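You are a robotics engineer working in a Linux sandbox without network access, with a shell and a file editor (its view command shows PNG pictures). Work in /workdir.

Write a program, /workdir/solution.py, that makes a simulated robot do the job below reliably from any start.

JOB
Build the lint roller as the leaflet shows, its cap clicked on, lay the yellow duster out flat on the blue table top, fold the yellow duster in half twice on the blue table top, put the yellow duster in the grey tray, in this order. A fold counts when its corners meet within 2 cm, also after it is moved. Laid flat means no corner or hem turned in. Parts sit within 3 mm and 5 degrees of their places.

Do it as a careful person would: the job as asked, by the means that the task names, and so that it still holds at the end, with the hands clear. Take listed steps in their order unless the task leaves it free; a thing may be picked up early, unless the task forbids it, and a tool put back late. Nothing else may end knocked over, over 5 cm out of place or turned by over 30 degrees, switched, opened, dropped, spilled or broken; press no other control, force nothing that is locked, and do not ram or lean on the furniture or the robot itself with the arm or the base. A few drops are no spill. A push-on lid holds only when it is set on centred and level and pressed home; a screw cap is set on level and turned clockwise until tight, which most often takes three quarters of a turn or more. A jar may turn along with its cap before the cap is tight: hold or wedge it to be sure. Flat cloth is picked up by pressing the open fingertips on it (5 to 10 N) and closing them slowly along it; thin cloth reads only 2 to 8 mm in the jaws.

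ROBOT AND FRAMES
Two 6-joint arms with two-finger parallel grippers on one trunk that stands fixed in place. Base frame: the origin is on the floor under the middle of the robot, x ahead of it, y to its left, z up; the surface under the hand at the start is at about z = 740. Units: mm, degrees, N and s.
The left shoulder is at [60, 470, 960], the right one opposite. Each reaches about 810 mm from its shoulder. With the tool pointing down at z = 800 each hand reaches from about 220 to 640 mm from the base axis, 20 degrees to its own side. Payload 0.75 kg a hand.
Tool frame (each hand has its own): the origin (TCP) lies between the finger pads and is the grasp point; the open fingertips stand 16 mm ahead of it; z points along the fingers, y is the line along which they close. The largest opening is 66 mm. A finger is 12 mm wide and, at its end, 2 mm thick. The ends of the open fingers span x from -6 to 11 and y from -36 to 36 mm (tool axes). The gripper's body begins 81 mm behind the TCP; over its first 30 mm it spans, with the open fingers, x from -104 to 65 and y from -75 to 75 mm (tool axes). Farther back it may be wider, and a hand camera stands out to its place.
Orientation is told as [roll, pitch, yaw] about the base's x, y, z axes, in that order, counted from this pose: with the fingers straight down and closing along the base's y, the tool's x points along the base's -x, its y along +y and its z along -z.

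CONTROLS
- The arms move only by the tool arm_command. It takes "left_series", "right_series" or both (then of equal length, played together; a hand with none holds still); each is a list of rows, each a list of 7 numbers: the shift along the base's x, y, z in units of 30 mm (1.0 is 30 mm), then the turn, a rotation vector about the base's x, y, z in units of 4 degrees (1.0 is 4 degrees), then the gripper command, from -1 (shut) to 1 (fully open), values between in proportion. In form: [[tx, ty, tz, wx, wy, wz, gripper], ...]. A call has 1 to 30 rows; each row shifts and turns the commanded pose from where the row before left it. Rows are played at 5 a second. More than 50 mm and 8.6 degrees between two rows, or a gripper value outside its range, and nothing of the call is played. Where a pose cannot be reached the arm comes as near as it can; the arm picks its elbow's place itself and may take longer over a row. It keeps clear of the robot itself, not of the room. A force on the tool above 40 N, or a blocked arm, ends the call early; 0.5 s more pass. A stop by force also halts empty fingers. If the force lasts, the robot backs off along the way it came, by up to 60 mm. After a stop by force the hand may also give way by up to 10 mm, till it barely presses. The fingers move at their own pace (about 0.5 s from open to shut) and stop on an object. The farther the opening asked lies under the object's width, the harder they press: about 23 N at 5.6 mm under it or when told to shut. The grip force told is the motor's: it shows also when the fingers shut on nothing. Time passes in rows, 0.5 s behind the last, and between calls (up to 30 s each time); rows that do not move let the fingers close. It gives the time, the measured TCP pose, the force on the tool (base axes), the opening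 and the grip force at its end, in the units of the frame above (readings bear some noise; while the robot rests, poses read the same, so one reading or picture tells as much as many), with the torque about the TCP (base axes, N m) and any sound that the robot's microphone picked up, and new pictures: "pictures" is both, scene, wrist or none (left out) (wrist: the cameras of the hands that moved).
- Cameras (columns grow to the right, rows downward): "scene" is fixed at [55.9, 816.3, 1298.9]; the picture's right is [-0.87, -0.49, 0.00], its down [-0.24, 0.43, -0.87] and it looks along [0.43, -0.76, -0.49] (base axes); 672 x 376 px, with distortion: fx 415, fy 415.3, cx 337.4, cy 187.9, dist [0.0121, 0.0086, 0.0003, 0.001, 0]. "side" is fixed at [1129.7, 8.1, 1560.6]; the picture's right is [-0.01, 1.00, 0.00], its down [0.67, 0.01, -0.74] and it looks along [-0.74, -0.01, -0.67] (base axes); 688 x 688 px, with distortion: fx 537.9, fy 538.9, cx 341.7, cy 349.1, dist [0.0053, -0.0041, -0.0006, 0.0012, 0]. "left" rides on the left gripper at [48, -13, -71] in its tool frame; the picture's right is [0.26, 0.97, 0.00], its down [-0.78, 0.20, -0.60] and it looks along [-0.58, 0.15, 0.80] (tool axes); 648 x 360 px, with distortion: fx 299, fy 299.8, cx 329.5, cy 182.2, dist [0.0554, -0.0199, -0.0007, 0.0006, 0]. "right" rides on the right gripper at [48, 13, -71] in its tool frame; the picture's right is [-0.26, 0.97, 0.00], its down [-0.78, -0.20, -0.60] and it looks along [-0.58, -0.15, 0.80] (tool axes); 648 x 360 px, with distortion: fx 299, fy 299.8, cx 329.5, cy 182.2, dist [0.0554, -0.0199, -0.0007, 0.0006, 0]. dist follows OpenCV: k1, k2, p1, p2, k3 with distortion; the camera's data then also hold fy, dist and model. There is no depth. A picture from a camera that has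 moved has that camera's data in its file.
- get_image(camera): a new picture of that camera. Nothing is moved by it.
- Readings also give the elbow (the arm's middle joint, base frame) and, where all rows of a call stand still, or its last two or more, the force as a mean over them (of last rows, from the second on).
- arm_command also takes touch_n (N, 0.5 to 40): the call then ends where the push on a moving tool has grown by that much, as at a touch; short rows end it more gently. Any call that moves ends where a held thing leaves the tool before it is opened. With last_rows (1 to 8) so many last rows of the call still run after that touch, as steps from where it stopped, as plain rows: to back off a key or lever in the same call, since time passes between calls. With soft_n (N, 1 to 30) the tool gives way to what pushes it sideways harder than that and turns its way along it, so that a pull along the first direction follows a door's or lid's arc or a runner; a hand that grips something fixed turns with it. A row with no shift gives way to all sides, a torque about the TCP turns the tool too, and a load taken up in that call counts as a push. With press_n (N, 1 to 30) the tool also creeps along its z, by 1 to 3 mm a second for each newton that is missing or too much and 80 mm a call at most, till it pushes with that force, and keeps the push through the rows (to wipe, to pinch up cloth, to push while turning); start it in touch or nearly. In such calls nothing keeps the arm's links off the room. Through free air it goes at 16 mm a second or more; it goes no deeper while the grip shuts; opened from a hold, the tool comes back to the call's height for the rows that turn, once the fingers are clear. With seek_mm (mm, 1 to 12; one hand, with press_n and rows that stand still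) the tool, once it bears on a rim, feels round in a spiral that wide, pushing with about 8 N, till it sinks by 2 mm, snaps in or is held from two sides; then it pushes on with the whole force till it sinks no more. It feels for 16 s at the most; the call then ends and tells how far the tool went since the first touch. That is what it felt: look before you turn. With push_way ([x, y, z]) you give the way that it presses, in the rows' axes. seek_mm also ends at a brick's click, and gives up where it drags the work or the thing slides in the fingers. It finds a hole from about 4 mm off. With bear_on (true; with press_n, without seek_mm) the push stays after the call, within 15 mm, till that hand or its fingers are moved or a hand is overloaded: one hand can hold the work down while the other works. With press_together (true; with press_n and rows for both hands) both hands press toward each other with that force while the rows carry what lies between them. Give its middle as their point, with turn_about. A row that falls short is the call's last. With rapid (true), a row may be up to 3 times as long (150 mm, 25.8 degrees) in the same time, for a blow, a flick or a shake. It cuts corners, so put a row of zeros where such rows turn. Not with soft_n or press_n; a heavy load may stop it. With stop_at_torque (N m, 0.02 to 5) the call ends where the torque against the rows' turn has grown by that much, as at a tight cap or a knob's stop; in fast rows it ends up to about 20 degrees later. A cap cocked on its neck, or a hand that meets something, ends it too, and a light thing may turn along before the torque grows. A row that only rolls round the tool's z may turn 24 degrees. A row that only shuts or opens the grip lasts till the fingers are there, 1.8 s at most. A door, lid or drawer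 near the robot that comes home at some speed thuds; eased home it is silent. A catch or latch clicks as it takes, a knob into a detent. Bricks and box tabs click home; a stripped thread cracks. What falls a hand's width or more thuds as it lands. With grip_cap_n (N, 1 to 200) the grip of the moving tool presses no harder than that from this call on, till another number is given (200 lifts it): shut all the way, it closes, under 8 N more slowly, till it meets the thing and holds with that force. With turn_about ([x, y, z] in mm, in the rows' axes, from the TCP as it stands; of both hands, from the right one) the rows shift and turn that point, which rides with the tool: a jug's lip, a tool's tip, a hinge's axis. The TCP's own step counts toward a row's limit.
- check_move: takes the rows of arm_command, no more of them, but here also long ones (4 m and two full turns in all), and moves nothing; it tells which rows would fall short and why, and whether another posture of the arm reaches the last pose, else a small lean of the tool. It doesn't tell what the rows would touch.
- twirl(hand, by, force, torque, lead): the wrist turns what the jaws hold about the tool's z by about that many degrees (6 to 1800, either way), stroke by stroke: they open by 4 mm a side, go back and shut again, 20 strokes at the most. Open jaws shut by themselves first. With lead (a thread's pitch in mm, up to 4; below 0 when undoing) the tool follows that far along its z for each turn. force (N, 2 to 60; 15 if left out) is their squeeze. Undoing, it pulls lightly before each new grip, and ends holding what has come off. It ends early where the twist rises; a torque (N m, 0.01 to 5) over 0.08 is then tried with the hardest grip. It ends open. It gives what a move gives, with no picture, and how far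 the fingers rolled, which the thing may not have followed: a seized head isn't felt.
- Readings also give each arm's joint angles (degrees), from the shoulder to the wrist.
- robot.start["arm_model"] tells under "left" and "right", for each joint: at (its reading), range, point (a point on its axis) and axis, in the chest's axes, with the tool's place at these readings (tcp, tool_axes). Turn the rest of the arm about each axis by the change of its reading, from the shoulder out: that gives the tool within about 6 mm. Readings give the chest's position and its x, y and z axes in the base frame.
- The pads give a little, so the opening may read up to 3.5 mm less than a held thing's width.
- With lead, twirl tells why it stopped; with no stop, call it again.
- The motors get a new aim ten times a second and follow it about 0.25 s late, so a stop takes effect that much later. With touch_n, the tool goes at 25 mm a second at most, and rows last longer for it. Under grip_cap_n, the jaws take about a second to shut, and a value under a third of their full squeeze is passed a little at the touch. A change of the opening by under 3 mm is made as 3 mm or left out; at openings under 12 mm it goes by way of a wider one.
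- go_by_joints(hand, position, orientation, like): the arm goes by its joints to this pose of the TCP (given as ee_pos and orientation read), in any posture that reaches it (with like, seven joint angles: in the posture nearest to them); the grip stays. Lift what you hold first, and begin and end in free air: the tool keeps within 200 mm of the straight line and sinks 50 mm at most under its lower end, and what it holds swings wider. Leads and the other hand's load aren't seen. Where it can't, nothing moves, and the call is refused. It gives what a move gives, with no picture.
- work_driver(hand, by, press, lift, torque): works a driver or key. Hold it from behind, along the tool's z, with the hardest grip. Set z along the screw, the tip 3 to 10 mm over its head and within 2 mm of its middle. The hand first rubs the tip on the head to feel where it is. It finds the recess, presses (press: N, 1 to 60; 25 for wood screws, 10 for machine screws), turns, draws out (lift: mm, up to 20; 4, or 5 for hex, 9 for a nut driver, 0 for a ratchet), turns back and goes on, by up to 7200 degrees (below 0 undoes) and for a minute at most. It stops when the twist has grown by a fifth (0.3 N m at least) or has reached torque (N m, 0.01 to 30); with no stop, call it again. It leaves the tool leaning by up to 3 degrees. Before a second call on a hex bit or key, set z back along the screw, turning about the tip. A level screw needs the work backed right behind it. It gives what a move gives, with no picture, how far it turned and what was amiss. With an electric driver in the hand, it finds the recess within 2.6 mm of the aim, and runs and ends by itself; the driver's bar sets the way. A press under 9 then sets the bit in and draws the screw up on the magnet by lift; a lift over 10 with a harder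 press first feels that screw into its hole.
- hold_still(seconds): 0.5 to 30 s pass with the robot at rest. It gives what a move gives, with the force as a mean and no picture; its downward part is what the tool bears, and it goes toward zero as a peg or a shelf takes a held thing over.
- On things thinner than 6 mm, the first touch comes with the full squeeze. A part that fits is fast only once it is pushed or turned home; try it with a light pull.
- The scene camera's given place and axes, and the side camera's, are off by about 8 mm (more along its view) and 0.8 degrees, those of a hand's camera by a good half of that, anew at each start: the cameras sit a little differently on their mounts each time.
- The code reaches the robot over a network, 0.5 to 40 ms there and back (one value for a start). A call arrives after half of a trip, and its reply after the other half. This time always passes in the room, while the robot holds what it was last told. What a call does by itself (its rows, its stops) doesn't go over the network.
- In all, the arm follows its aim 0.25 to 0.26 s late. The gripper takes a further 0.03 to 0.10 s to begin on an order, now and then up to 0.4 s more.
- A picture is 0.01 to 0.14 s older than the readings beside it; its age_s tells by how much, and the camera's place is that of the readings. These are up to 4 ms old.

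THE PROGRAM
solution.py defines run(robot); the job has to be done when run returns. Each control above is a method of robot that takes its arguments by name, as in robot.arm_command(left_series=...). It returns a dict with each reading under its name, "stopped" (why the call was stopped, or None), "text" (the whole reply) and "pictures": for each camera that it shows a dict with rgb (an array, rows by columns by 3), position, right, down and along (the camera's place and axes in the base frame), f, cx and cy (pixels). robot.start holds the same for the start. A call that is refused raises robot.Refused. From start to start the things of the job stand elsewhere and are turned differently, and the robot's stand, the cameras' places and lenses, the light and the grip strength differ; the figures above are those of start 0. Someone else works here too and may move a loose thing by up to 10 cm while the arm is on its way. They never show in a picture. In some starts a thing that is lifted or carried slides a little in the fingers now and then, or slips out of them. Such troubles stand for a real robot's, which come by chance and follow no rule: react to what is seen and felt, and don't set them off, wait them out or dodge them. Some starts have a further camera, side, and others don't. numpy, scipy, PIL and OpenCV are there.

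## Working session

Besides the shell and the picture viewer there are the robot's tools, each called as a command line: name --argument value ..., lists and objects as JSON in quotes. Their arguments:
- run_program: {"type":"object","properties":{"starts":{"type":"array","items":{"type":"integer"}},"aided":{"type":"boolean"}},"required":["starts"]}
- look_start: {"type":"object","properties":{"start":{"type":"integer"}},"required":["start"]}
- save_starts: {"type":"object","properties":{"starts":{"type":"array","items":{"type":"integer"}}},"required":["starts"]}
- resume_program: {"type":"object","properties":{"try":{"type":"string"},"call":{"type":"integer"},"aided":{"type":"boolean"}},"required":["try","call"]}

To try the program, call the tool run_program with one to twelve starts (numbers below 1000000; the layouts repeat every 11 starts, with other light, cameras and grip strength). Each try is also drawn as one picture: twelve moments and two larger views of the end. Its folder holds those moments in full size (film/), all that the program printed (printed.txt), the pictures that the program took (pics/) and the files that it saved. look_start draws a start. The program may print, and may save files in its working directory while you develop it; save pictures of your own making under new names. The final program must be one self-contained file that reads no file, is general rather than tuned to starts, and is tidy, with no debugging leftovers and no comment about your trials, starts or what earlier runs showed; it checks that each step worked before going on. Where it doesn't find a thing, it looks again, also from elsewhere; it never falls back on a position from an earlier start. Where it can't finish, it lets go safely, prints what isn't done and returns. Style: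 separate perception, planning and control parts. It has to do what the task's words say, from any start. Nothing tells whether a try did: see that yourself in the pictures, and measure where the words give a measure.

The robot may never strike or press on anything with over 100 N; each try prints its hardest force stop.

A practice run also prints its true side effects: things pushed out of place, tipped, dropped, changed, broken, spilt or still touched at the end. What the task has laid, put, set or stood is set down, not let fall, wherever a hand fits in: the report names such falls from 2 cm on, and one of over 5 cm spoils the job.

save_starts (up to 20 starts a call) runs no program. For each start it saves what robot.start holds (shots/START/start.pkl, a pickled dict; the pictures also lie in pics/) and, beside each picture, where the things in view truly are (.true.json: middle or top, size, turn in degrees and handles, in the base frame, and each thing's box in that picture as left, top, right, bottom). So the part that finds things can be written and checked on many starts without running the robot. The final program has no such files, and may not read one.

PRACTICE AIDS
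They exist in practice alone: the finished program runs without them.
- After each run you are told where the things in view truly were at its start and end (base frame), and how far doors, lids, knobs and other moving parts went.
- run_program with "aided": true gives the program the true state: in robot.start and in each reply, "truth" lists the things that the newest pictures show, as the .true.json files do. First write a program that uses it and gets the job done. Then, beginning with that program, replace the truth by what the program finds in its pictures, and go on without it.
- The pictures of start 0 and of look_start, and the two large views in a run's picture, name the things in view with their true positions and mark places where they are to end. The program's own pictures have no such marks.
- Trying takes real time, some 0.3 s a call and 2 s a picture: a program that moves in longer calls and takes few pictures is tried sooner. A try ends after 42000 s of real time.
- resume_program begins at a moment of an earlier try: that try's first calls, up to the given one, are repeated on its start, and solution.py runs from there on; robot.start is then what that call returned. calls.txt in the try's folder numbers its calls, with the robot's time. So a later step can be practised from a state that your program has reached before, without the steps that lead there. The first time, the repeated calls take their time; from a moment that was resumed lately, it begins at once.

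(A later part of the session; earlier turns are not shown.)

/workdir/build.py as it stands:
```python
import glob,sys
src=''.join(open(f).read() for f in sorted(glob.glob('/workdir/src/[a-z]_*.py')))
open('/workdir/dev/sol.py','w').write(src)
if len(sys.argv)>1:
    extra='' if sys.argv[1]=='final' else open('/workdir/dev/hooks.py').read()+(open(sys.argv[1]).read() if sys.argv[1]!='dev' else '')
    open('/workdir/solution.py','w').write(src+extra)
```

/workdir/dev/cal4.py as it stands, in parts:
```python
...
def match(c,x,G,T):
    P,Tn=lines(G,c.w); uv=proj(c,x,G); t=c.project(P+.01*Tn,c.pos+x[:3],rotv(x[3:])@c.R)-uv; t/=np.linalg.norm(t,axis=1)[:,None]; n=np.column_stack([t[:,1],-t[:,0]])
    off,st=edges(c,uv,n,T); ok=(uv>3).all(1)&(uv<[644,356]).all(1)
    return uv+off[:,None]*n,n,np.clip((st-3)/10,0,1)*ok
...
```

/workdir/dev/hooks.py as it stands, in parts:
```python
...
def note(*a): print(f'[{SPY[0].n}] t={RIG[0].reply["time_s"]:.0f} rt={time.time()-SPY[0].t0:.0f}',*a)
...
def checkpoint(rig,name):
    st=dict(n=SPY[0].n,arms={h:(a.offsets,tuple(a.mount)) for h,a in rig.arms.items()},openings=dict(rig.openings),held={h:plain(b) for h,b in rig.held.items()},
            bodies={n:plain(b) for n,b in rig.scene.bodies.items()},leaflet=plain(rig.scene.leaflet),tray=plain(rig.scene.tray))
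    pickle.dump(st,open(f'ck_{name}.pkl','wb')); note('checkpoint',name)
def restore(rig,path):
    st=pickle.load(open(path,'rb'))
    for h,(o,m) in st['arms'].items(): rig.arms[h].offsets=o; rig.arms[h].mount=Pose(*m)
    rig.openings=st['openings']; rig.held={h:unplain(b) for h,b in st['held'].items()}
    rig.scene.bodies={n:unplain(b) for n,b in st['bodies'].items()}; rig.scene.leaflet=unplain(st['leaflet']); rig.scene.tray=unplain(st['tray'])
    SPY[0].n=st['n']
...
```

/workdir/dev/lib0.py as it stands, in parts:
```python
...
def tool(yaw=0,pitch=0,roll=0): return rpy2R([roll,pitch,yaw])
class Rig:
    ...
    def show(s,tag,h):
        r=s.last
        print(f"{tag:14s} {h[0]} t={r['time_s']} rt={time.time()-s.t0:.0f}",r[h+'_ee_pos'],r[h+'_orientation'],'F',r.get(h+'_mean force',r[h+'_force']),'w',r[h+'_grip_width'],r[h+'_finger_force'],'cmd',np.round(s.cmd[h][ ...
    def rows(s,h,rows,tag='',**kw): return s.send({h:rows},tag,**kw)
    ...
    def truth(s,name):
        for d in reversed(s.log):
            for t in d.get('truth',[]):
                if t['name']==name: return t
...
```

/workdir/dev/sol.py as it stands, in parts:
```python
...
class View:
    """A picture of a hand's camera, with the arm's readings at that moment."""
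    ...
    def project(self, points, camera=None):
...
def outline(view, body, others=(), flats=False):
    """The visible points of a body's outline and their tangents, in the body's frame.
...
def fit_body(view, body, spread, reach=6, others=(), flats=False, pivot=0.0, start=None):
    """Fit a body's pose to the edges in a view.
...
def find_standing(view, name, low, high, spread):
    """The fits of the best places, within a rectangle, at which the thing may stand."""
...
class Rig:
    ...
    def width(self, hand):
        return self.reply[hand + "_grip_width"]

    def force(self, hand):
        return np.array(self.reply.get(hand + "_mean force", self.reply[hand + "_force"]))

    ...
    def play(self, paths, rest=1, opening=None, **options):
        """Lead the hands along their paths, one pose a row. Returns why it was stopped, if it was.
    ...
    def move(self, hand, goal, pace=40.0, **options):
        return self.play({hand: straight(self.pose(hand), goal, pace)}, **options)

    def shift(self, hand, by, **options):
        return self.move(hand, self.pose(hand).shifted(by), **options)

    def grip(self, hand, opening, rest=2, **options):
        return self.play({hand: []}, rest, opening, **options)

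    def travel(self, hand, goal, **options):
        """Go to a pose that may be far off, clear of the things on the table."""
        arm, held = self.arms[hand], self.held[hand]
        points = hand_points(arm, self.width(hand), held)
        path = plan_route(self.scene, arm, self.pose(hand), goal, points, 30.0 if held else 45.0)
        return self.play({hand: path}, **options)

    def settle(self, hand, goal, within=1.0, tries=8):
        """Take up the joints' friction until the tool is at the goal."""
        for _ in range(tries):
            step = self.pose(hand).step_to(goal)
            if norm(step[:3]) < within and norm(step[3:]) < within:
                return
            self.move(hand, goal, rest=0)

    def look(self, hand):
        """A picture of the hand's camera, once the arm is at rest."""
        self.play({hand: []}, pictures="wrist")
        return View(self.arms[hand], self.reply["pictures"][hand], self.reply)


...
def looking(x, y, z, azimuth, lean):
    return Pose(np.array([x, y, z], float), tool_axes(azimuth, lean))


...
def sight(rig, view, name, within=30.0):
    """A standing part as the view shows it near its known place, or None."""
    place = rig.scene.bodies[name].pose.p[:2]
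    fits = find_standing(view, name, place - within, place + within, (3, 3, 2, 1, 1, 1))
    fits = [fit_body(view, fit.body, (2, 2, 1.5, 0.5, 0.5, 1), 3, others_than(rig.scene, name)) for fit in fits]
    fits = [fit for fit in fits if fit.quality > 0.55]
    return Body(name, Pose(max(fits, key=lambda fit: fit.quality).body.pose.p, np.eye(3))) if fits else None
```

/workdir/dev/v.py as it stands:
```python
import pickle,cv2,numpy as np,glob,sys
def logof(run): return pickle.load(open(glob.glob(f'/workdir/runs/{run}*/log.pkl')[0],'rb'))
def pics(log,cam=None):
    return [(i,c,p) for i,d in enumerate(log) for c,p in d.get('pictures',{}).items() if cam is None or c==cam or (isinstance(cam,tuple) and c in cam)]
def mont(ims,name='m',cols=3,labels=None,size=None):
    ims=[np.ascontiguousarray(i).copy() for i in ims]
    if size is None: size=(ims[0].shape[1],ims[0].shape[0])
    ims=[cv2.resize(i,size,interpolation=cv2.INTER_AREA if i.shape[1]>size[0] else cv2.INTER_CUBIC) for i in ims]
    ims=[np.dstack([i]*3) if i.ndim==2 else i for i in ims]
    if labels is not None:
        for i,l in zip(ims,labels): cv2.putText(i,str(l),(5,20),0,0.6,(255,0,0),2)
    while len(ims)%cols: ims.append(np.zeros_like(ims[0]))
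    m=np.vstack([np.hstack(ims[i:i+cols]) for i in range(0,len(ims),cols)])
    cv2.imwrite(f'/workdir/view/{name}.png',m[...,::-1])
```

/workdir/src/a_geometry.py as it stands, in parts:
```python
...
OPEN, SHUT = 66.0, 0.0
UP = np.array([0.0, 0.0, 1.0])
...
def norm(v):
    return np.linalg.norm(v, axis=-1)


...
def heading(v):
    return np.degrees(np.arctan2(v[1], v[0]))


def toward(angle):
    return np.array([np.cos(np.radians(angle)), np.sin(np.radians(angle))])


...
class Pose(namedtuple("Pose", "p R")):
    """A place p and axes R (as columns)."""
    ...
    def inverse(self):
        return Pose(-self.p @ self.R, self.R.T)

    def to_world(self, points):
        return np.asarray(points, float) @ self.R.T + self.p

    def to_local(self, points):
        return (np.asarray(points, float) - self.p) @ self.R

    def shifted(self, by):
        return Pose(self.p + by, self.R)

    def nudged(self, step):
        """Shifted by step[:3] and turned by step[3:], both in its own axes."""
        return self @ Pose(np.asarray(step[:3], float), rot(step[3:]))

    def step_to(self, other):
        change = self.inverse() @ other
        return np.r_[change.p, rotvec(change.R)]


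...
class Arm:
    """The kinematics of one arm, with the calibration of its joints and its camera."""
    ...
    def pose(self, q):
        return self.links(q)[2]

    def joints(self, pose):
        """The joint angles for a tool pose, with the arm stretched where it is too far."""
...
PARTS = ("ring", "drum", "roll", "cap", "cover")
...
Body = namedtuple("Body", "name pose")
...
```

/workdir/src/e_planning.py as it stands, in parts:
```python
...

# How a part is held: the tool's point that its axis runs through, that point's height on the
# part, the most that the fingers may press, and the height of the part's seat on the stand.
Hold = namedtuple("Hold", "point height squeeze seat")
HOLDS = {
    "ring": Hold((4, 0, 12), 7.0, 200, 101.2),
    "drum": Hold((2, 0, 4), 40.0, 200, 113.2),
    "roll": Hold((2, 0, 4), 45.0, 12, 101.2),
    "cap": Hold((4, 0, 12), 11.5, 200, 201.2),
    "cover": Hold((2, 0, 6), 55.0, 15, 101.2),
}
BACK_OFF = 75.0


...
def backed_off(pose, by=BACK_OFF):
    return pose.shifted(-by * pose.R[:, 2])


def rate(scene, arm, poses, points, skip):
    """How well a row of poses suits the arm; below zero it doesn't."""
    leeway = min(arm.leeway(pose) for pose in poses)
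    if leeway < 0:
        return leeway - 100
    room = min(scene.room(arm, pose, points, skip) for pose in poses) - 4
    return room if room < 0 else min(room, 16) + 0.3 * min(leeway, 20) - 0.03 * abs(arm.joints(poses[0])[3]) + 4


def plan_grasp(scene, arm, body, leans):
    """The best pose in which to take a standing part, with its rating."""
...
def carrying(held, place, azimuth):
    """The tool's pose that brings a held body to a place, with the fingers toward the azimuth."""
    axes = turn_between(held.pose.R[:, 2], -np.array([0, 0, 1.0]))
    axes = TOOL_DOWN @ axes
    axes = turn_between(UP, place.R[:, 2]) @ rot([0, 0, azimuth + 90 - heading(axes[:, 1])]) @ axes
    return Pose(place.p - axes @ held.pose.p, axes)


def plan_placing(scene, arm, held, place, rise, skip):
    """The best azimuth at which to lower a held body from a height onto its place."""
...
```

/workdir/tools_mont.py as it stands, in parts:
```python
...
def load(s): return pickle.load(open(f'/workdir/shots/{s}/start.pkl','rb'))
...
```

resume_program --try "007_start0" --call 32 --aided true

```text
start 0: the program ran to its end; ended at 80 s after 21 calls; force stops 0; side effects: lr ring is still touched; picture: runs/008_start0/film.png
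truly, at the start (base frame, mm): roller drum middle [359.0, 143.0, 784.0], turned 127.0 degrees; bearing ring middle [234.0, 122.0, 746.0], turned 3.0 degrees; fresh lint roll middle [332.0, 284.0, 790.0], turned -126.0 degrees; roller cover middle [460.0, 396.0, 802.0], turned -13.0 degrees; roller end cap middle [259.0, 361.0, 749.0], turned 2.0 degrees; yellow duster middle [444.0, -84.0, 762.0], its own corners [[485.0, 10.0, 771.0], [437.0, -81.0, 741.0], [375.0, -159.0, 743.0], [514.0, -82.0, 759.0]], 18% lying open; blue table top top [560.0, -45.0, 740.0], turned -90.0 degrees; tray top [390.0, -390.0, 744.0], turned -90.0 degrees; lint roller handle middle [490.0, 225.0, 849.0], turned -90.0 degrees; grey tray middle [390.0, -390.0, 755.0], turned -90.0 degrees; leaflet middle [701.0, 298.0, 873.0], turned -74.0 degrees
truly, at the end (base frame, mm): roller drum middle [359.0, 143.0, 784.0], turned 127.0 degrees; bearing ring middle [490.0, 226.0, 977.0], turned 28.0 degrees; fresh lint roll middle [332.0, 284.0, 790.0], turned -126.0 degrees; roller cover middle [460.0, 396.0, 802.0], turned -13.0 degrees; roller end cap middle [259.0, 361.0, 749.0], turned 2.0 degrees; yellow duster middle [444.0, -84.0, 762.0], its own corners [[485.0, 10.0, 771.0], [437.0, -81.0, 741.0], [375.0, -159.0, 743.0], [514.0, -82.0, 759.0]], 18% lying open; blue table top top [560.0, -45.0, 740.0], turned -90.0 degrees; tray top [390.0, -390.0, 744.0], turned -90.0 degrees; lint roller handle middle [490.0, 225.0, 849.0], turned -90.0 degrees; leaflet middle [701.0, 298.0, 873.0], turned -74.0 degrees; grey tray middle [390.0, -390.0, 755.0], turned -90.0 degrees
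```

```bash
cd /workdir && cat runs/008_start0/out.txt && cd dev && python3 -c "
from v import *
L=logof('008_start0'); P=pics(L,'left'); mont([p['rgb'][::-1,::-1] for i,c,p in P],labels=[i for i,c,p in P])"
```

```text
[32] t=49 rt=1 21.227536609264043 [233.9 123.4 759.3] -151.79694995074692 [  48.    35.2  108.6   40.5   52.5 -133.6]
[34] t=56 rt=6 sight [ 2.1 -0.4  1.4]
[35] t=58 rt=7 [ 0.7 -2.4 -1.9]
[36] t=59 rt=7 12 [ 0.9 -0.6  0.8] [-0.2 -0.  -0.2] [ 1.6 -1.2  2.8]
[37] t=59 rt=8 6 [-1.2 -0.1  0.4] [ 0.3 -0.1 -0.1] [1.1 0.2 3. ]
[38] t=60 rt=8 2 [-0.5  1.1  0.4] [ 0.2 -0.1  0.1] [0.7 1.3 3.2]
[39] t=61 rt=9 0 [-0.2  1.7 -1.3] [-0.  -0.   0.3] [-1.6  3.4  4.3]
[40] t=62 rt=9 0 [-1.9  0.9 -1.2] [-0.6  0.4 -0. ] [-3.3  4.8  2.3]
[41] t=62 rt=10 sight None
[44] t=66 rt=13 31.8 [-1.6  0.3 -1.4]
[47] t=70 rt=18 0.7732322216033936 [-2.5 -0.4 -1.7 -0.8  1.5  0. ]
[47] t=70 rt=18 25.06787488257602 -125.77470428985163
[53] t=80 rt=29 checkpoint hover
```

View /workdir/view/m.png

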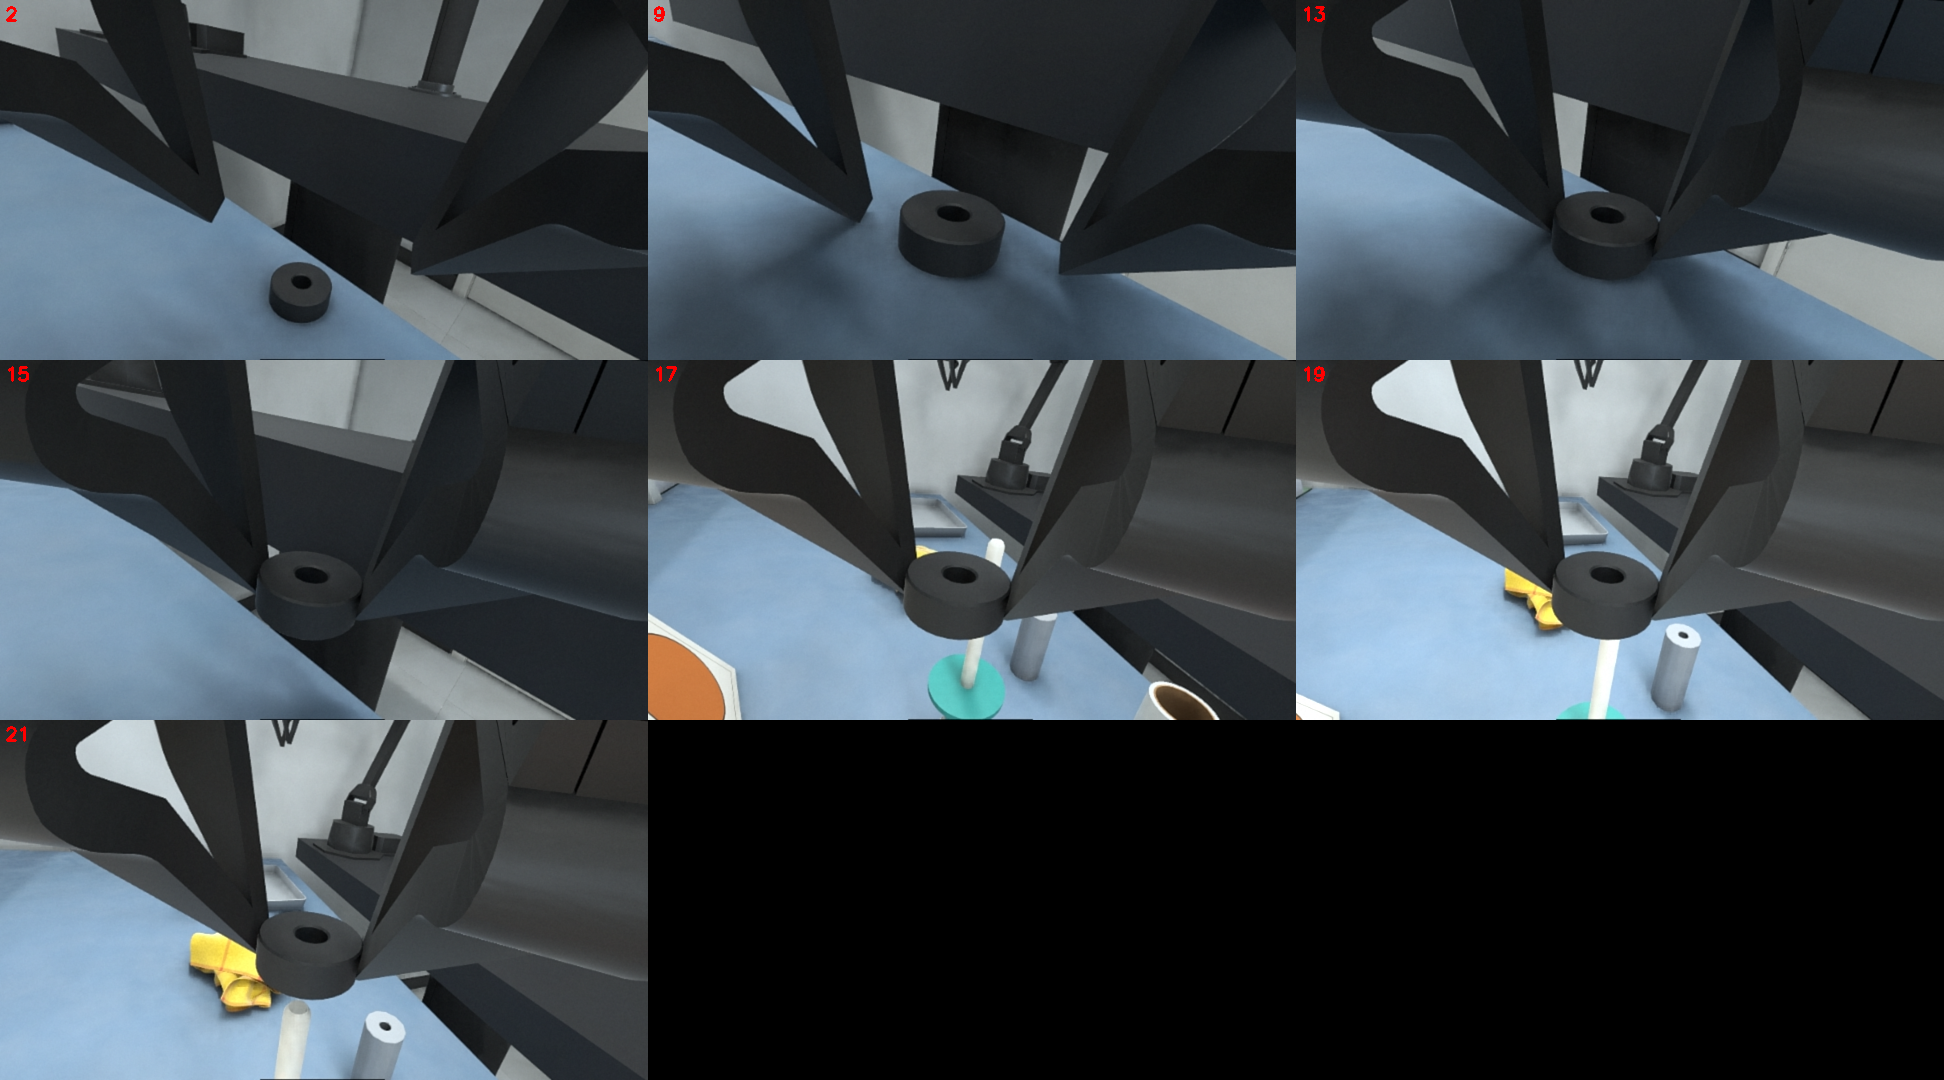

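```bash
cd /workdir/dev && cat >> v.py <<'E'
def view_of(d,h):
    import sol
    a=sol.Arm(h); a.offsets=d['arms'][h][0]; a.mount=sol.Pose(*d['arms'][h][1])
    return sol.View(a,d['pictures'][h],d)
def draw(v,bodies,scale=3,crop=None,others=(),flats=False):
    import sol
    im=cv2.resize(v.rgb,None,fx=scale,fy=scale,interpolation=cv2.INTER_CUBIC)
    im=(255*(im/255.)**0.7).astype(np.uint8)
    for b,c in zip(bodies,[(255,0,0),(0,255,0),(0,0,255),(255,255,0),(255,0,255)]):
        p,_=sol.outline(v,b,others,flats)
        for u in v.project(b.pose.to_world(p)): cv2.circle(im,tuple(int(x) for x in (u+.5)*scale),1,c,-1)
    im=im[::-1,::-1]
    if crop: im=im[crop[1]*scale:crop[3]*scale,crop[0]*scale:crop[2]*scale]
    return im
def ck(path):
    import sol
    st=pickle.load(open('/workdir/runs/'+path,'rb'))
    f=lambda x:(sol.Body(x[1],sol.Pose(*x[2])) if x[0]=='B' else sol.Pose(*x[1])) if isinstance(x,tuple) else x
    st['held']={h:f(b) for h,b in st['held'].items()}; st['bodies']={h:f(b) for h,b in st['bodies'].items()}; st['leaflet']=f(st['leaflet']); st['tray']=f(st['tray'])
    return st
np.set_printoptions(suppress=True,linewidth=200,precision=1)
E
cat > t3.py <<'E'
from v import *; from sol import *
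L=logof('008_start0'); st=ck('008_start0/ck_hover.pkl'); held=st['held']['left']; stand=st['bodies']['stand']
ims=[]
for i in (13,15,17,19,21):
    v=view_of(L[i],'left'); b=Body('ring',v.tool@held.pose)
    f=fit_body(v,b,(3,3,3,5,5,1),8); tr={t['name']:t for t in L[i]['truth']}
    print(i,round(f.quality,2),'in tool',v.tool.to_local(f.body.pose.to_world([0,0,6])),'axis',f.body.pose.R[:,2]*57.3,'world',f.body.pose.to_world([0,0,6]),tr.get('bearing ring',{}).get('centre'),tr.get('bearing ring',{}).get('tilt'))
    bs=[b,f.body]
    if i>=17:
        g=fit_body(v,stand,(3,3,2,.3,.3,1),8,[f.body],pivot=150); print('   stand',round(g.quality,2),g.body.pose.to_world([0,0,213]),stand.pose.p); bs.append(g.body)
        ims.append(draw(v,bs,4,(230,160,390,360)))
mont(ims)
E
python3 t3.py
```

```text
13 0.81 in tool [ 3.9  0.3 13.9] axis [ 1.8  1.  57.3] world [230.8 121.2 745.5] [234.0, 124.0, 746.0] 0
15 0.77 in tool [ 4.   0.3 13.7] axis [ 2.   0.3 57.3] world [228.3 121.5 799.8] [231.0, 124.0, 800.0] 1
17 0.87 in tool [ 4.2  0.2 13. ] axis [ 0.7 -0.3 57.3] world [540.6 291.9 966.5] [544.0, 292.0, 966.0] 1
   stand 0.92 [487.  225.7 953.8] [487.5 225.4 740. ]
19 0.86 in tool [ 4.2  0.2 12.9] axis [-0.6 -0.2 57.3] world [512.1 261.6 976. ] [515.0, 261.0, 975.0] 0
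   stand 0.99 [487.1 225.7 953.3] [487.5 225.4 740. ]
21 0.78 in tool [ 4.1  0.3 13.3] axis [ 0.6 -0.3 57.3] world [487.1 226.3 977.5] [490.0, 226.0, 977.0] 0
   stand 0.86 [487.5 225.9 953.6] [487.5 225.4 740. ]
```

View /workdir/view/m.png

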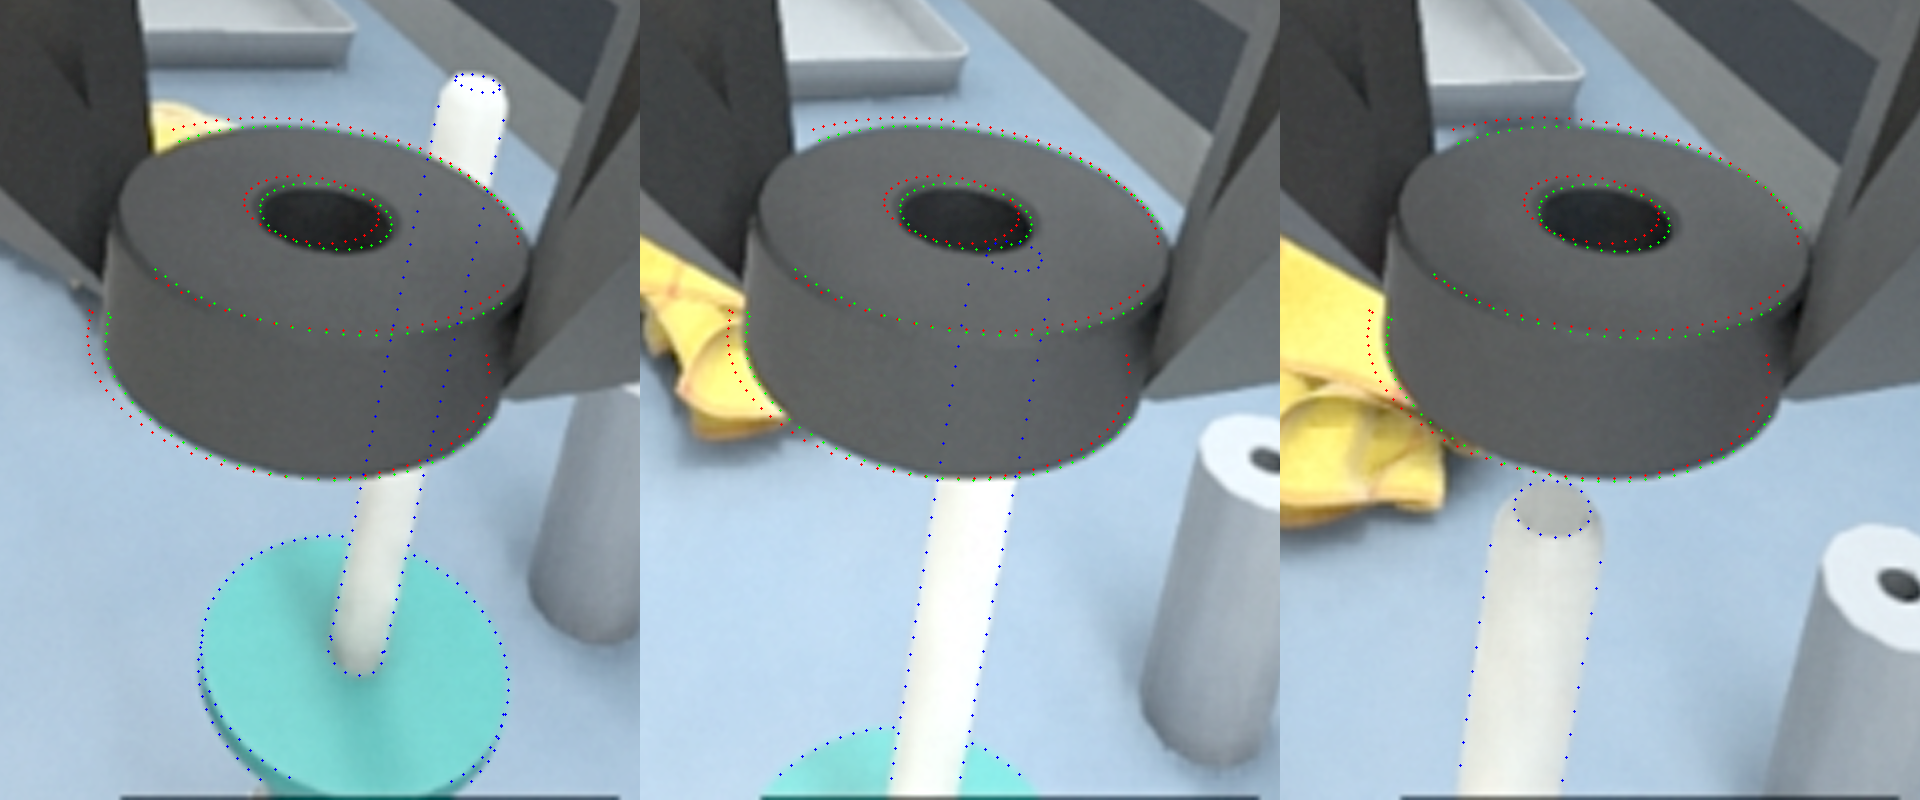

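```bash
cd /workdir && cat > dev/x_servo.py <<'E'
def main(rig,spy):
    restore(rig,'/workdir/runs/007_start0/ck_survey.pkl')
    np.set_printoptions(precision=2)
    h='left'; arm=rig.arms[h]
    for goal,rest in ((looking(470,240,1010,-30,38),0),(looking(300,100,1000,-80,38),2)):
        rig.travel(h,goal)
        def show(g,t=''): print(t,(rig.pose(h).p-g.p).round(1),'q',arm.joints(rig.pose(h))-arm.joints(g))
        show(goal,'arrive')
        rig.play({h:[]},3); show(goal,'wait')
        for i in range(9):
            rig.move(h,goal,rest=rest); show(goal,i)
        for i in range(8):
            goal=goal.shifted(-3*UP); rig.move(h,goal,rest=rest); show(goal,'down')
        rig.play({h:[]},3); show(goal,'wait')
E
python3 build.py dev/x_servo.py
```

```text
(no output)
```

resume_program --try "007_start0" --call 32

```text
start 0: the program ran to its end; ended at 91 s after 40 calls; force stops 0; side effects: none; picture: runs/009_start0/film.png
truly, at the start (base frame, mm): roller drum middle [359.0, 143.0, 784.0], turned 127.0 degrees; bearing ring middle [234.0, 122.0, 746.0], turned 3.0 degrees; fresh lint roll middle [332.0, 284.0, 790.0], turned -126.0 degrees; roller cover middle [460.0, 396.0, 802.0], turned -13.0 degrees; roller end cap middle [259.0, 361.0, 749.0], turned 2.0 degrees; yellow duster middle [444.0, -84.0, 762.0], its own corners [[485.0, 10.0, 771.0], [437.0, -81.0, 741.0], [375.0, -159.0, 743.0], [514.0, -82.0, 759.0]], 18% lying open; blue table top top [560.0, -45.0, 740.0], turned -90.0 degrees; tray top [390.0, -390.0, 744.0], turned -90.0 degrees; lint roller handle middle [490.0, 225.0, 849.0], turned -90.0 degrees; grey tray middle [390.0, -390.0, 755.0], turned -90.0 degrees; leaflet middle [701.0, 298.0, 873.0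], turned -74.0 degrees
truly, at the end (base frame, mm): roller drum middle [359.0, 143.0, 784.0], turned 127.0 degrees; bearing ring middle [234.0, 122.0, 746.0], turned 3.0 degrees; fresh lint roll middle [332.0, 284.0, 790.0], turned -126.0 degrees; roller cover middle [460.0, 396.0, 802.0], turned -13.0 degrees; roller end cap middle [259.0, 361.0, 749.0], turned 2.0 degrees; yellow duster middle [444.0, -84.0, 762.0], its own corners [[485.0, 10.0, 771.0], [437.0, -81.0, 741.0], [375.0, -159.0, 743.0], [514.0, -82.0, 759.0]], 18% lying open; blue table top top [560.0, -45.0, 740.0], turned -90.0 degrees; tray top [390.0, -390.0, 744.0], turned -90.0 degrees; lint roller handle middle [490.0, 225.0, 849.0], turned -90.0 degrees; grey tray middle [390.0, -390.0, 755.0], turned -90.0 degrees
```

```bash
cd /workdir && cat runs/009_start0/out.txt
```

```text
arrive [-2.7  8.3 -2.9] q [-0.99 -0.73  1.19  1.06  0.2  -1.73]
wait [-2.2  8.2 -2.5] q [-0.99 -0.74  1.21  1.01 -0.01 -1.77]
0 [-0.8  0.1 -3.2] q [ 0.09  0.21  0.2  -0.21  0.03  0.33]
1 [ 0.9 -0.9 -0. ] q [ 0.12  0.27 -0.39 -0.32  0.26  0.37]
2 [ 1.1 -1.1  0.4] q [ 0.12  0.23 -0.32 -0.27  0.04  0.17]
3 [ 0.7 -2.   0.5] q [ 0.06  0.24 -0.35  0.46  0.06 -0.33]
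4 [ 0.5 -1.9 -0.6] q [ 0.03  0.26 -0.16  0.63 -0.16 -0.58]
5 [ 0.6 -0.1 -1.5] q [ 0.03  0.21  0.04 -0.24 -0.2   0.  ]
6 [ 0.2  0.8 -1.5] q [ 0.03  0.02  0.28 -0.55 -0.36  0.33]
7 [-1.7  0.6 -2.3] q [-0.05 -0.02  0.31  0.36  0.16 -0.17]
8 [-1.1  1.8 -2.2] q [-0.08 -0.04  0.31 -0.18  0.17  0.41]
down [0.3 0.1 2.3] q [-0.09 -0.23 -0.04  0.28 -0.09 -0.29]
down [0.9 0.  6.1] q [-0.08 -0.46 -0.39  0.11  0.19 -0.3 ]
down [ 1.9 -0.4  4. ] q [-0.09 -0.26 -0.07  0.13 -0.62 -0.32]
down [-0.7  1.2 -0.3] q [-0.06 -0.18  0.25 -0.17 -0.03  0.13]
down [-0.3  0.  -0.9] q [-0.02  0.14 -0.13  0.11  0.33  0.08]
down [-0.3 -0.5  1.2] q [ 0.12 -0.07 -0.18 -0.19  0.29  0.52]
down [-0.4 -0.9  1.4] q [ 0.15 -0.04 -0.31 -0.15  0.49  0.2 ]
down [-1.2 -0.7 -0.2] q [ 0.13 -0.15  0.3   0.09 -0.31 -0.02]
wait [-1.3 -0.6 -1. ] q [ 0.13 -0.09  0.34  0.09 -0.31 -0.03]
arrive [ 3.9  1.5 -0.4] q [-0.73  0.13  0.14  1.06 -0.28 -1.08]
wait [ 4.   1.5 -1. ] q [-0.79  0.21  0.16  1.27 -0.26 -1.33]
0 [-0.5 -0.3 -2.5] q [ 0.12  0.19  0.2  -0.01 -0.28 -0.17]
1 [-1.6  0.6 -3.1] q [ 0.13  0.18  0.19 -0.24  0.19  0.11]
2 [-2.1 -0.1 -2.1] q [0.13 0.19 0.01 0.04 0.44 0.02]
3 [-0.4 -0.8 -0.4] q [ 0.01  0.19 -0.15  0.21  0.2  -0.23]
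4 [ 1.1  0.  -0.2] q [-0.13  0.16 -0.16  0.01  0.1  -0.1 ]
5 [ 1.4  0.2 -0.2] q [-0.12  0.12 -0.13 -0.15  0.   -0.05]
6 [ 1.8 -0.1  0.3] q [-0.07  0.13 -0.25 -0.38 -0.02  0.36]
7 [0.9 0.2 0.6] q [-0.09 -0.14  0.19  0.22 -0.41  0.06]
8 [-0.4 -0.1  0.5] q [ 0.1  -0.16  0.13 -0.07 -0.23  0.07]
down [-0.3 -0.1  3.2] q [ 0.12 -0.39 -0.1  -0.35  0.03  0.45]
down [-1.6 -0.5  5.5] q [ 0.14 -0.61 -0.2  -0.02  0.36 -0.16]
down [-1.9 -1.1 -0.5] q [ 0.12  0.    0.22  0.79 -0.14 -0.67]
down [-0.2  0.1 -0.1] q [ 0.04 -0.08  0.15  0.01 -0.18 -0.13]
down [0.2 0.7 0.3] q [ 0.01 -0.15  0.11 -0.3  -0.1   0.29]
down [ 1.  -0.3 -2. ] q [ 0.01  0.38 -0.18 -0.34  0.    0.57]
down [-0.5 -0.3 -0.2] q [ 0.04  0.16 -0.3  -0.29  0.48  0.42]
down [-0.1 -0.2  1. ] q [-0.18 -0.05 -0.    0.78  0.16 -0.81]
wait [-0.2 -0.   0.8] q [-0.19 -0.07  0.06  0.82  0.13 -0.87]
```

```bash
cd /workdir && python3 - <<'E'
s=open('src/e_planning.py').read()
s=s.replace('''# How a part is held: the tool's point that its axis runs through, that point's height on the
# part, the most that the fingers may press, and the height of the part's seat on the stand.
Hold = namedtuple("Hold", "point height squeeze seat")
HOLDS = {
    "ring": Hold((4, 0, 12), 7.0, 200, 101.2),
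    "drum": Hold((2, 0, 4), 40.0, 200, 113.2),
    "roll": Hold((2, 0, 4), 45.0, 12, 101.2),
    "cap": Hold((4, 0, 12), 11.5, 200, 201.2),
    "cover": Hold((2, 0, 6), 55.0, 15, 101.2),
}
''','''# How a part is held: the tool's point that its axis runs through, that point's height on the
# part, the part's width there and the most that the fingers may press. Then how it goes on: the
# heights on the stand at which its foot clears everything, meets its guide and is seated.
Hold = namedtuple("Hold", "point height width squeeze clear entry seat")
HOLDS = {
    "ring": Hold((4, 0, 11), 7.5, 32.0, 200, 213.4, 213.4, 101.2),
    "drum": Hold((2, 0, 4), 40.0, 35.5, 200, 213.4, 213.4, 113.2),
    "roll": Hold((2, 0, 4), 45.0, 47.0, 12, 213.4, 201.2, 101.2),
    "cap": Hold((4, 0, 11), 12.0, 21.0, 200, 213.4, 213.4, 201.2),
    "cover": Hold((2, 0, 6), 55.0, 54.4, 15, 219.2, 205.6, 101.2),
}
''')
s=s.replace("- 0.03 * abs(arm.joints(poses[0])[3]) + 4","+ 12 - 0.1 * abs(arm.joints(poses[0])[5])")
s=s.replace("return room if room < 0 else min(room, 16)","return room if room < 0 else 6 + min(room, 16)")
open('src/e_planning.py','w').write(s)
E
cat > src/h_roller.py <<'E'


# ======================================================================================
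# The job: the lint roller
# ======================================================================================

BUILDER = "left"


def others_than(scene, *names):
    return [body for name, body in scene.bodies.items() if name not in names]


def sight(rig, view, name, within=30.0):
    """A standing part as the view shows it near its known place, or None."""
    known, others = rig.scene.bodies[name], others_than(rig.scene, name)
    fits = find_standing(view, name, known.pose.p[:2] - within, known.pose.p[:2] + within, (3, 3, 2, 1, 1, 1))
    fits = [fit_body(view, body, (2, 2, 1.5, 0.5, 0.5, 1), 5, others) for body in [known] + [fit.body for fit in fits]]
    best = max(fits, key=lambda fit: fit.quality)
    note('sight',name,[round(f.quality,2) for f in fits],best.body.pose.p-known.pose.p)
    return Body(name, Pose(best.body.pose.p, np.eye(3))) if best.quality > 0.55 else None


def pick(rig, name):
    hand, scene, hold = BUILDER, rig.scene, HOLDS[name]
    arm = rig.arms[hand]
    rating, grasp = plan_grasp(scene, arm, scene.bodies[name], (38, 32, 45))
    note('grasp',name,round(rating),round(heading(grasp.R[:,2])),arm.joints(grasp))
    rig.travel(hand, backed_off(grasp), opening=OPEN)
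    body = sight(rig, rig.look(hand), name)
    grasp = grasp.shifted(body.pose.p - scene.bodies[name].pose.p)
    scene.bodies[name] = body
    for left in (45, 25, 12, 5, 0):
        rig.move(hand, backed_off(grasp, left), pace=15, rest=0)
    rig.settle(hand, grasp, 2.0, 3)
    note('at grasp',rig.pose(hand).p-grasp.p)
    rig.grip(hand, (min(hold.width + 12, OPEN), hold.width - 8), rest=5, grip_cap_n=hold.squeeze)
    rig.grip(hand, SHUT)
    note('width',rig.width(hand),rig.reply[hand+'_finger_force'])
    centred = (rig.pose(hand).inverse() @ scene.bodies.pop(name).pose)
    rig.held[hand] = Body(name, centred.shifted([0, -centred.to_world(hold.height * UP)[1], 0]))
    rig.shift(hand, 30 * UP, pace=10, rest=0)


def check_held(rig, view):
    held = rig.held[BUILDER]
    fit = fit_body(view, Body(held.name, view.tool @ held.pose), (2, 2, 2, 3, 3, 1), 7, pivot=HOLDS[held.name].height)
    note('held',round(fit.quality,2),(view.tool@held.pose).step_to(fit.body.pose), 'tilt',fit.body.pose.R[:2,2]*57.3)
    if fit.quality > 0.5:
        rig.held[BUILDER] = Body(held.name, view.tool.inverse() @ fit.body.pose)
    return fit.body


def check_stand(rig, view, part, spread):
    scene = rig.scene
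    fit = fit_body(view, scene.bodies["stand"], spread, 6, others_than(scene, "stand") + [part], pivot=200)
    note('stand',round(fit.quality,2),len(fit.match.points),fit.body.pose.to_world(213*UP)-scene.bodies['stand'].pose.to_world(213*UP),'tilt',fit.body.pose.R[:2,2]*57.3)
    if fit.quality > 0.5:
        scene.bodies["stand"] = fit.body


def put_on(rig, name):
    hand, scene, hold = BUILDER, rig.scene, HOLDS[name]
    arm = rig.arms[hand]
    built = ["stand", *PARTS[:PARTS.index(name)]]

    def place(height):
        return scene.bodies["stand"].pose.nudged([0, 0, height, 0, 0, 0])

    def goal(height):
        return carrying(rig.held[hand], place(height), azimuth)

    def foot():
        return scene.bodies["stand"].pose.to_local((rig.pose(hand) @ rig.held[hand].pose).p)

    rating, azimuth = plan_placing(scene, arm, rig.held[hand], place(hold.seat), hold.clear + 25 - hold.seat, built)
    note('placing',round(rating),round(azimuth))
    back = -np.r_[toward(azimuth), 0]
    rig.travel(hand, goal(hold.clear + 25).shifted(90 * back))
    view = rig.look(hand)
    check_stand(rig, view, check_held(rig, view), (2, 2, 1, 0.4, 0.4, 1))
    rig.move(hand, goal(hold.clear + 28), pace=20)
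    view = rig.look(hand)
    check_stand(rig, view, check_held(rig, view), (1, 1, 0.7, 0.2, 0.2, 1))
    for height in np.arange(hold.clear + 22, hold.entry + 3, -5):
        rig.move(hand, goal(height), rest=0)
        note(round(height),foot())
    for _ in range(6):
        if norm(foot()[:2]) < 0.8:
            break
        rig.move(hand, goal(max(min(foot()[2] - 0.5, hold.entry + 4), hold.entry + 2)), rest=0)
        note('align',foot())
    for _ in range(5):
        rig.move(hand, goal(foot()[2] - 4), rest=0)
        note('enter',foot(),rig.force(hand))
        if foot()[2] < hold.entry - 7:
            break
    rig.look(hand)
    while foot()[2] > hold.seat + 1:
        before = foot()[2]
        rig.shift(hand, -min(35, before - hold.seat + 2) * UP, pace=7, rest=0)
        note('slide',foot(),rig.force(hand))
        if before - foot()[2] < 1:
            break
    if name == "cap":
        rig.play({hand: []}, 10, press_n=28, push_way=[0, 0, -1])
        note('press',foot(),rig.force(hand),rig.reply['text'])
    rig.look(hand)
    rig.grip(hand, min(hold.width + 16, OPEN), grip_cap_n=200)
    rig.held[hand] = None
    scene.bodies[name] = Body(name, place(hold.seat))
    rig.move(hand, backed_off(rig.pose(hand)), pace=20)
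    rig.look(hand)
E
cat > dev/x_build.py <<'E'
def main(rig,spy):
    restore(rig,'/workdir/runs/007_start0/ck_survey.pkl')
    for name in PARTS:
        pick(rig,name); put_on(rig,name); checkpoint(rig,name)
        print({n:(t['centre'],t['tilt']) for n,t in spy.truth.items() if n in ('stand',name)})
E
python3 build.py dev/x_build.py
```

```text
(no output)
```

resume_program --try "007_start0" --call 32 --aided true

```text
start 0: the program ran to its end; ended at 244 s after 166 calls; force stops 0; side effects: none; picture: runs/010_start0/film.png
truly, at the start (base frame, mm): roller drum middle [359.0, 143.0, 784.0], turned 127.0 degrees; bearing ring middle [234.0, 122.0, 746.0], turned 3.0 degrees; fresh lint roll middle [332.0, 284.0, 790.0], turned -126.0 degrees; roller cover middle [460.0, 396.0, 802.0], turned -13.0 degrees; roller end cap middle [259.0, 361.0, 749.0], turned 2.0 degrees; yellow duster middle [444.0, -84.0, 762.0], its own corners [[485.0, 10.0, 771.0], [437.0, -81.0, 741.0], [375.0, -159.0, 743.0], [514.0, -82.0, 759.0]], 18% lying open; blue table top top [560.0, -45.0, 740.0], turned -90.0 degrees; tray top [390.0, -390.0, 744.0], turned -90.0 degrees; lint roller handle middle [490.0, 225.0, 849.0], turned -90.0 degrees; grey tray middle [390.0, -390.0, 755.0], turned -90.0 degrees; leaflet middle [701.0, 298.0, 873.0], turned -74.0 degrees
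truly, at the end (base frame, mm): roller drum middle [490.0, 225.0, 885.0], turned 102.0 degrees; bearing ring middle [448.0, 260.0, 756.0], turned -128.0 degrees; fresh lint roll middle [489.0, 226.0, 891.0], turned -47.0 degrees; roller cover middle [488.0, 226.0, 903.0], turned 20.0 degrees; roller end cap middle [490.0, 225.0, 951.0], turned 93.0 degrees; yellow duster middle [444.0, -84.0, 762.0], its own corners [[485.0, 10.0, 771.0], [437.0, -81.0, 741.0], [375.0, -159.0, 743.0], [514.0, -82.0, 759.0]], 18% lying open; blue table top top [560.0, -45.0, 740.0], turned -90.0 degrees; tray top [390.0, -390.0, 744.0], turned -90.0 degrees; lint roller handle middle [490.0, 225.0, 849.0], turned -78.0 degrees; leaflet middle [701.0, 298.0, 873.0], turned -74.0 degrees; grey tray middle [390.0, -390.0, 755.0], turned -90.0 degrees
```

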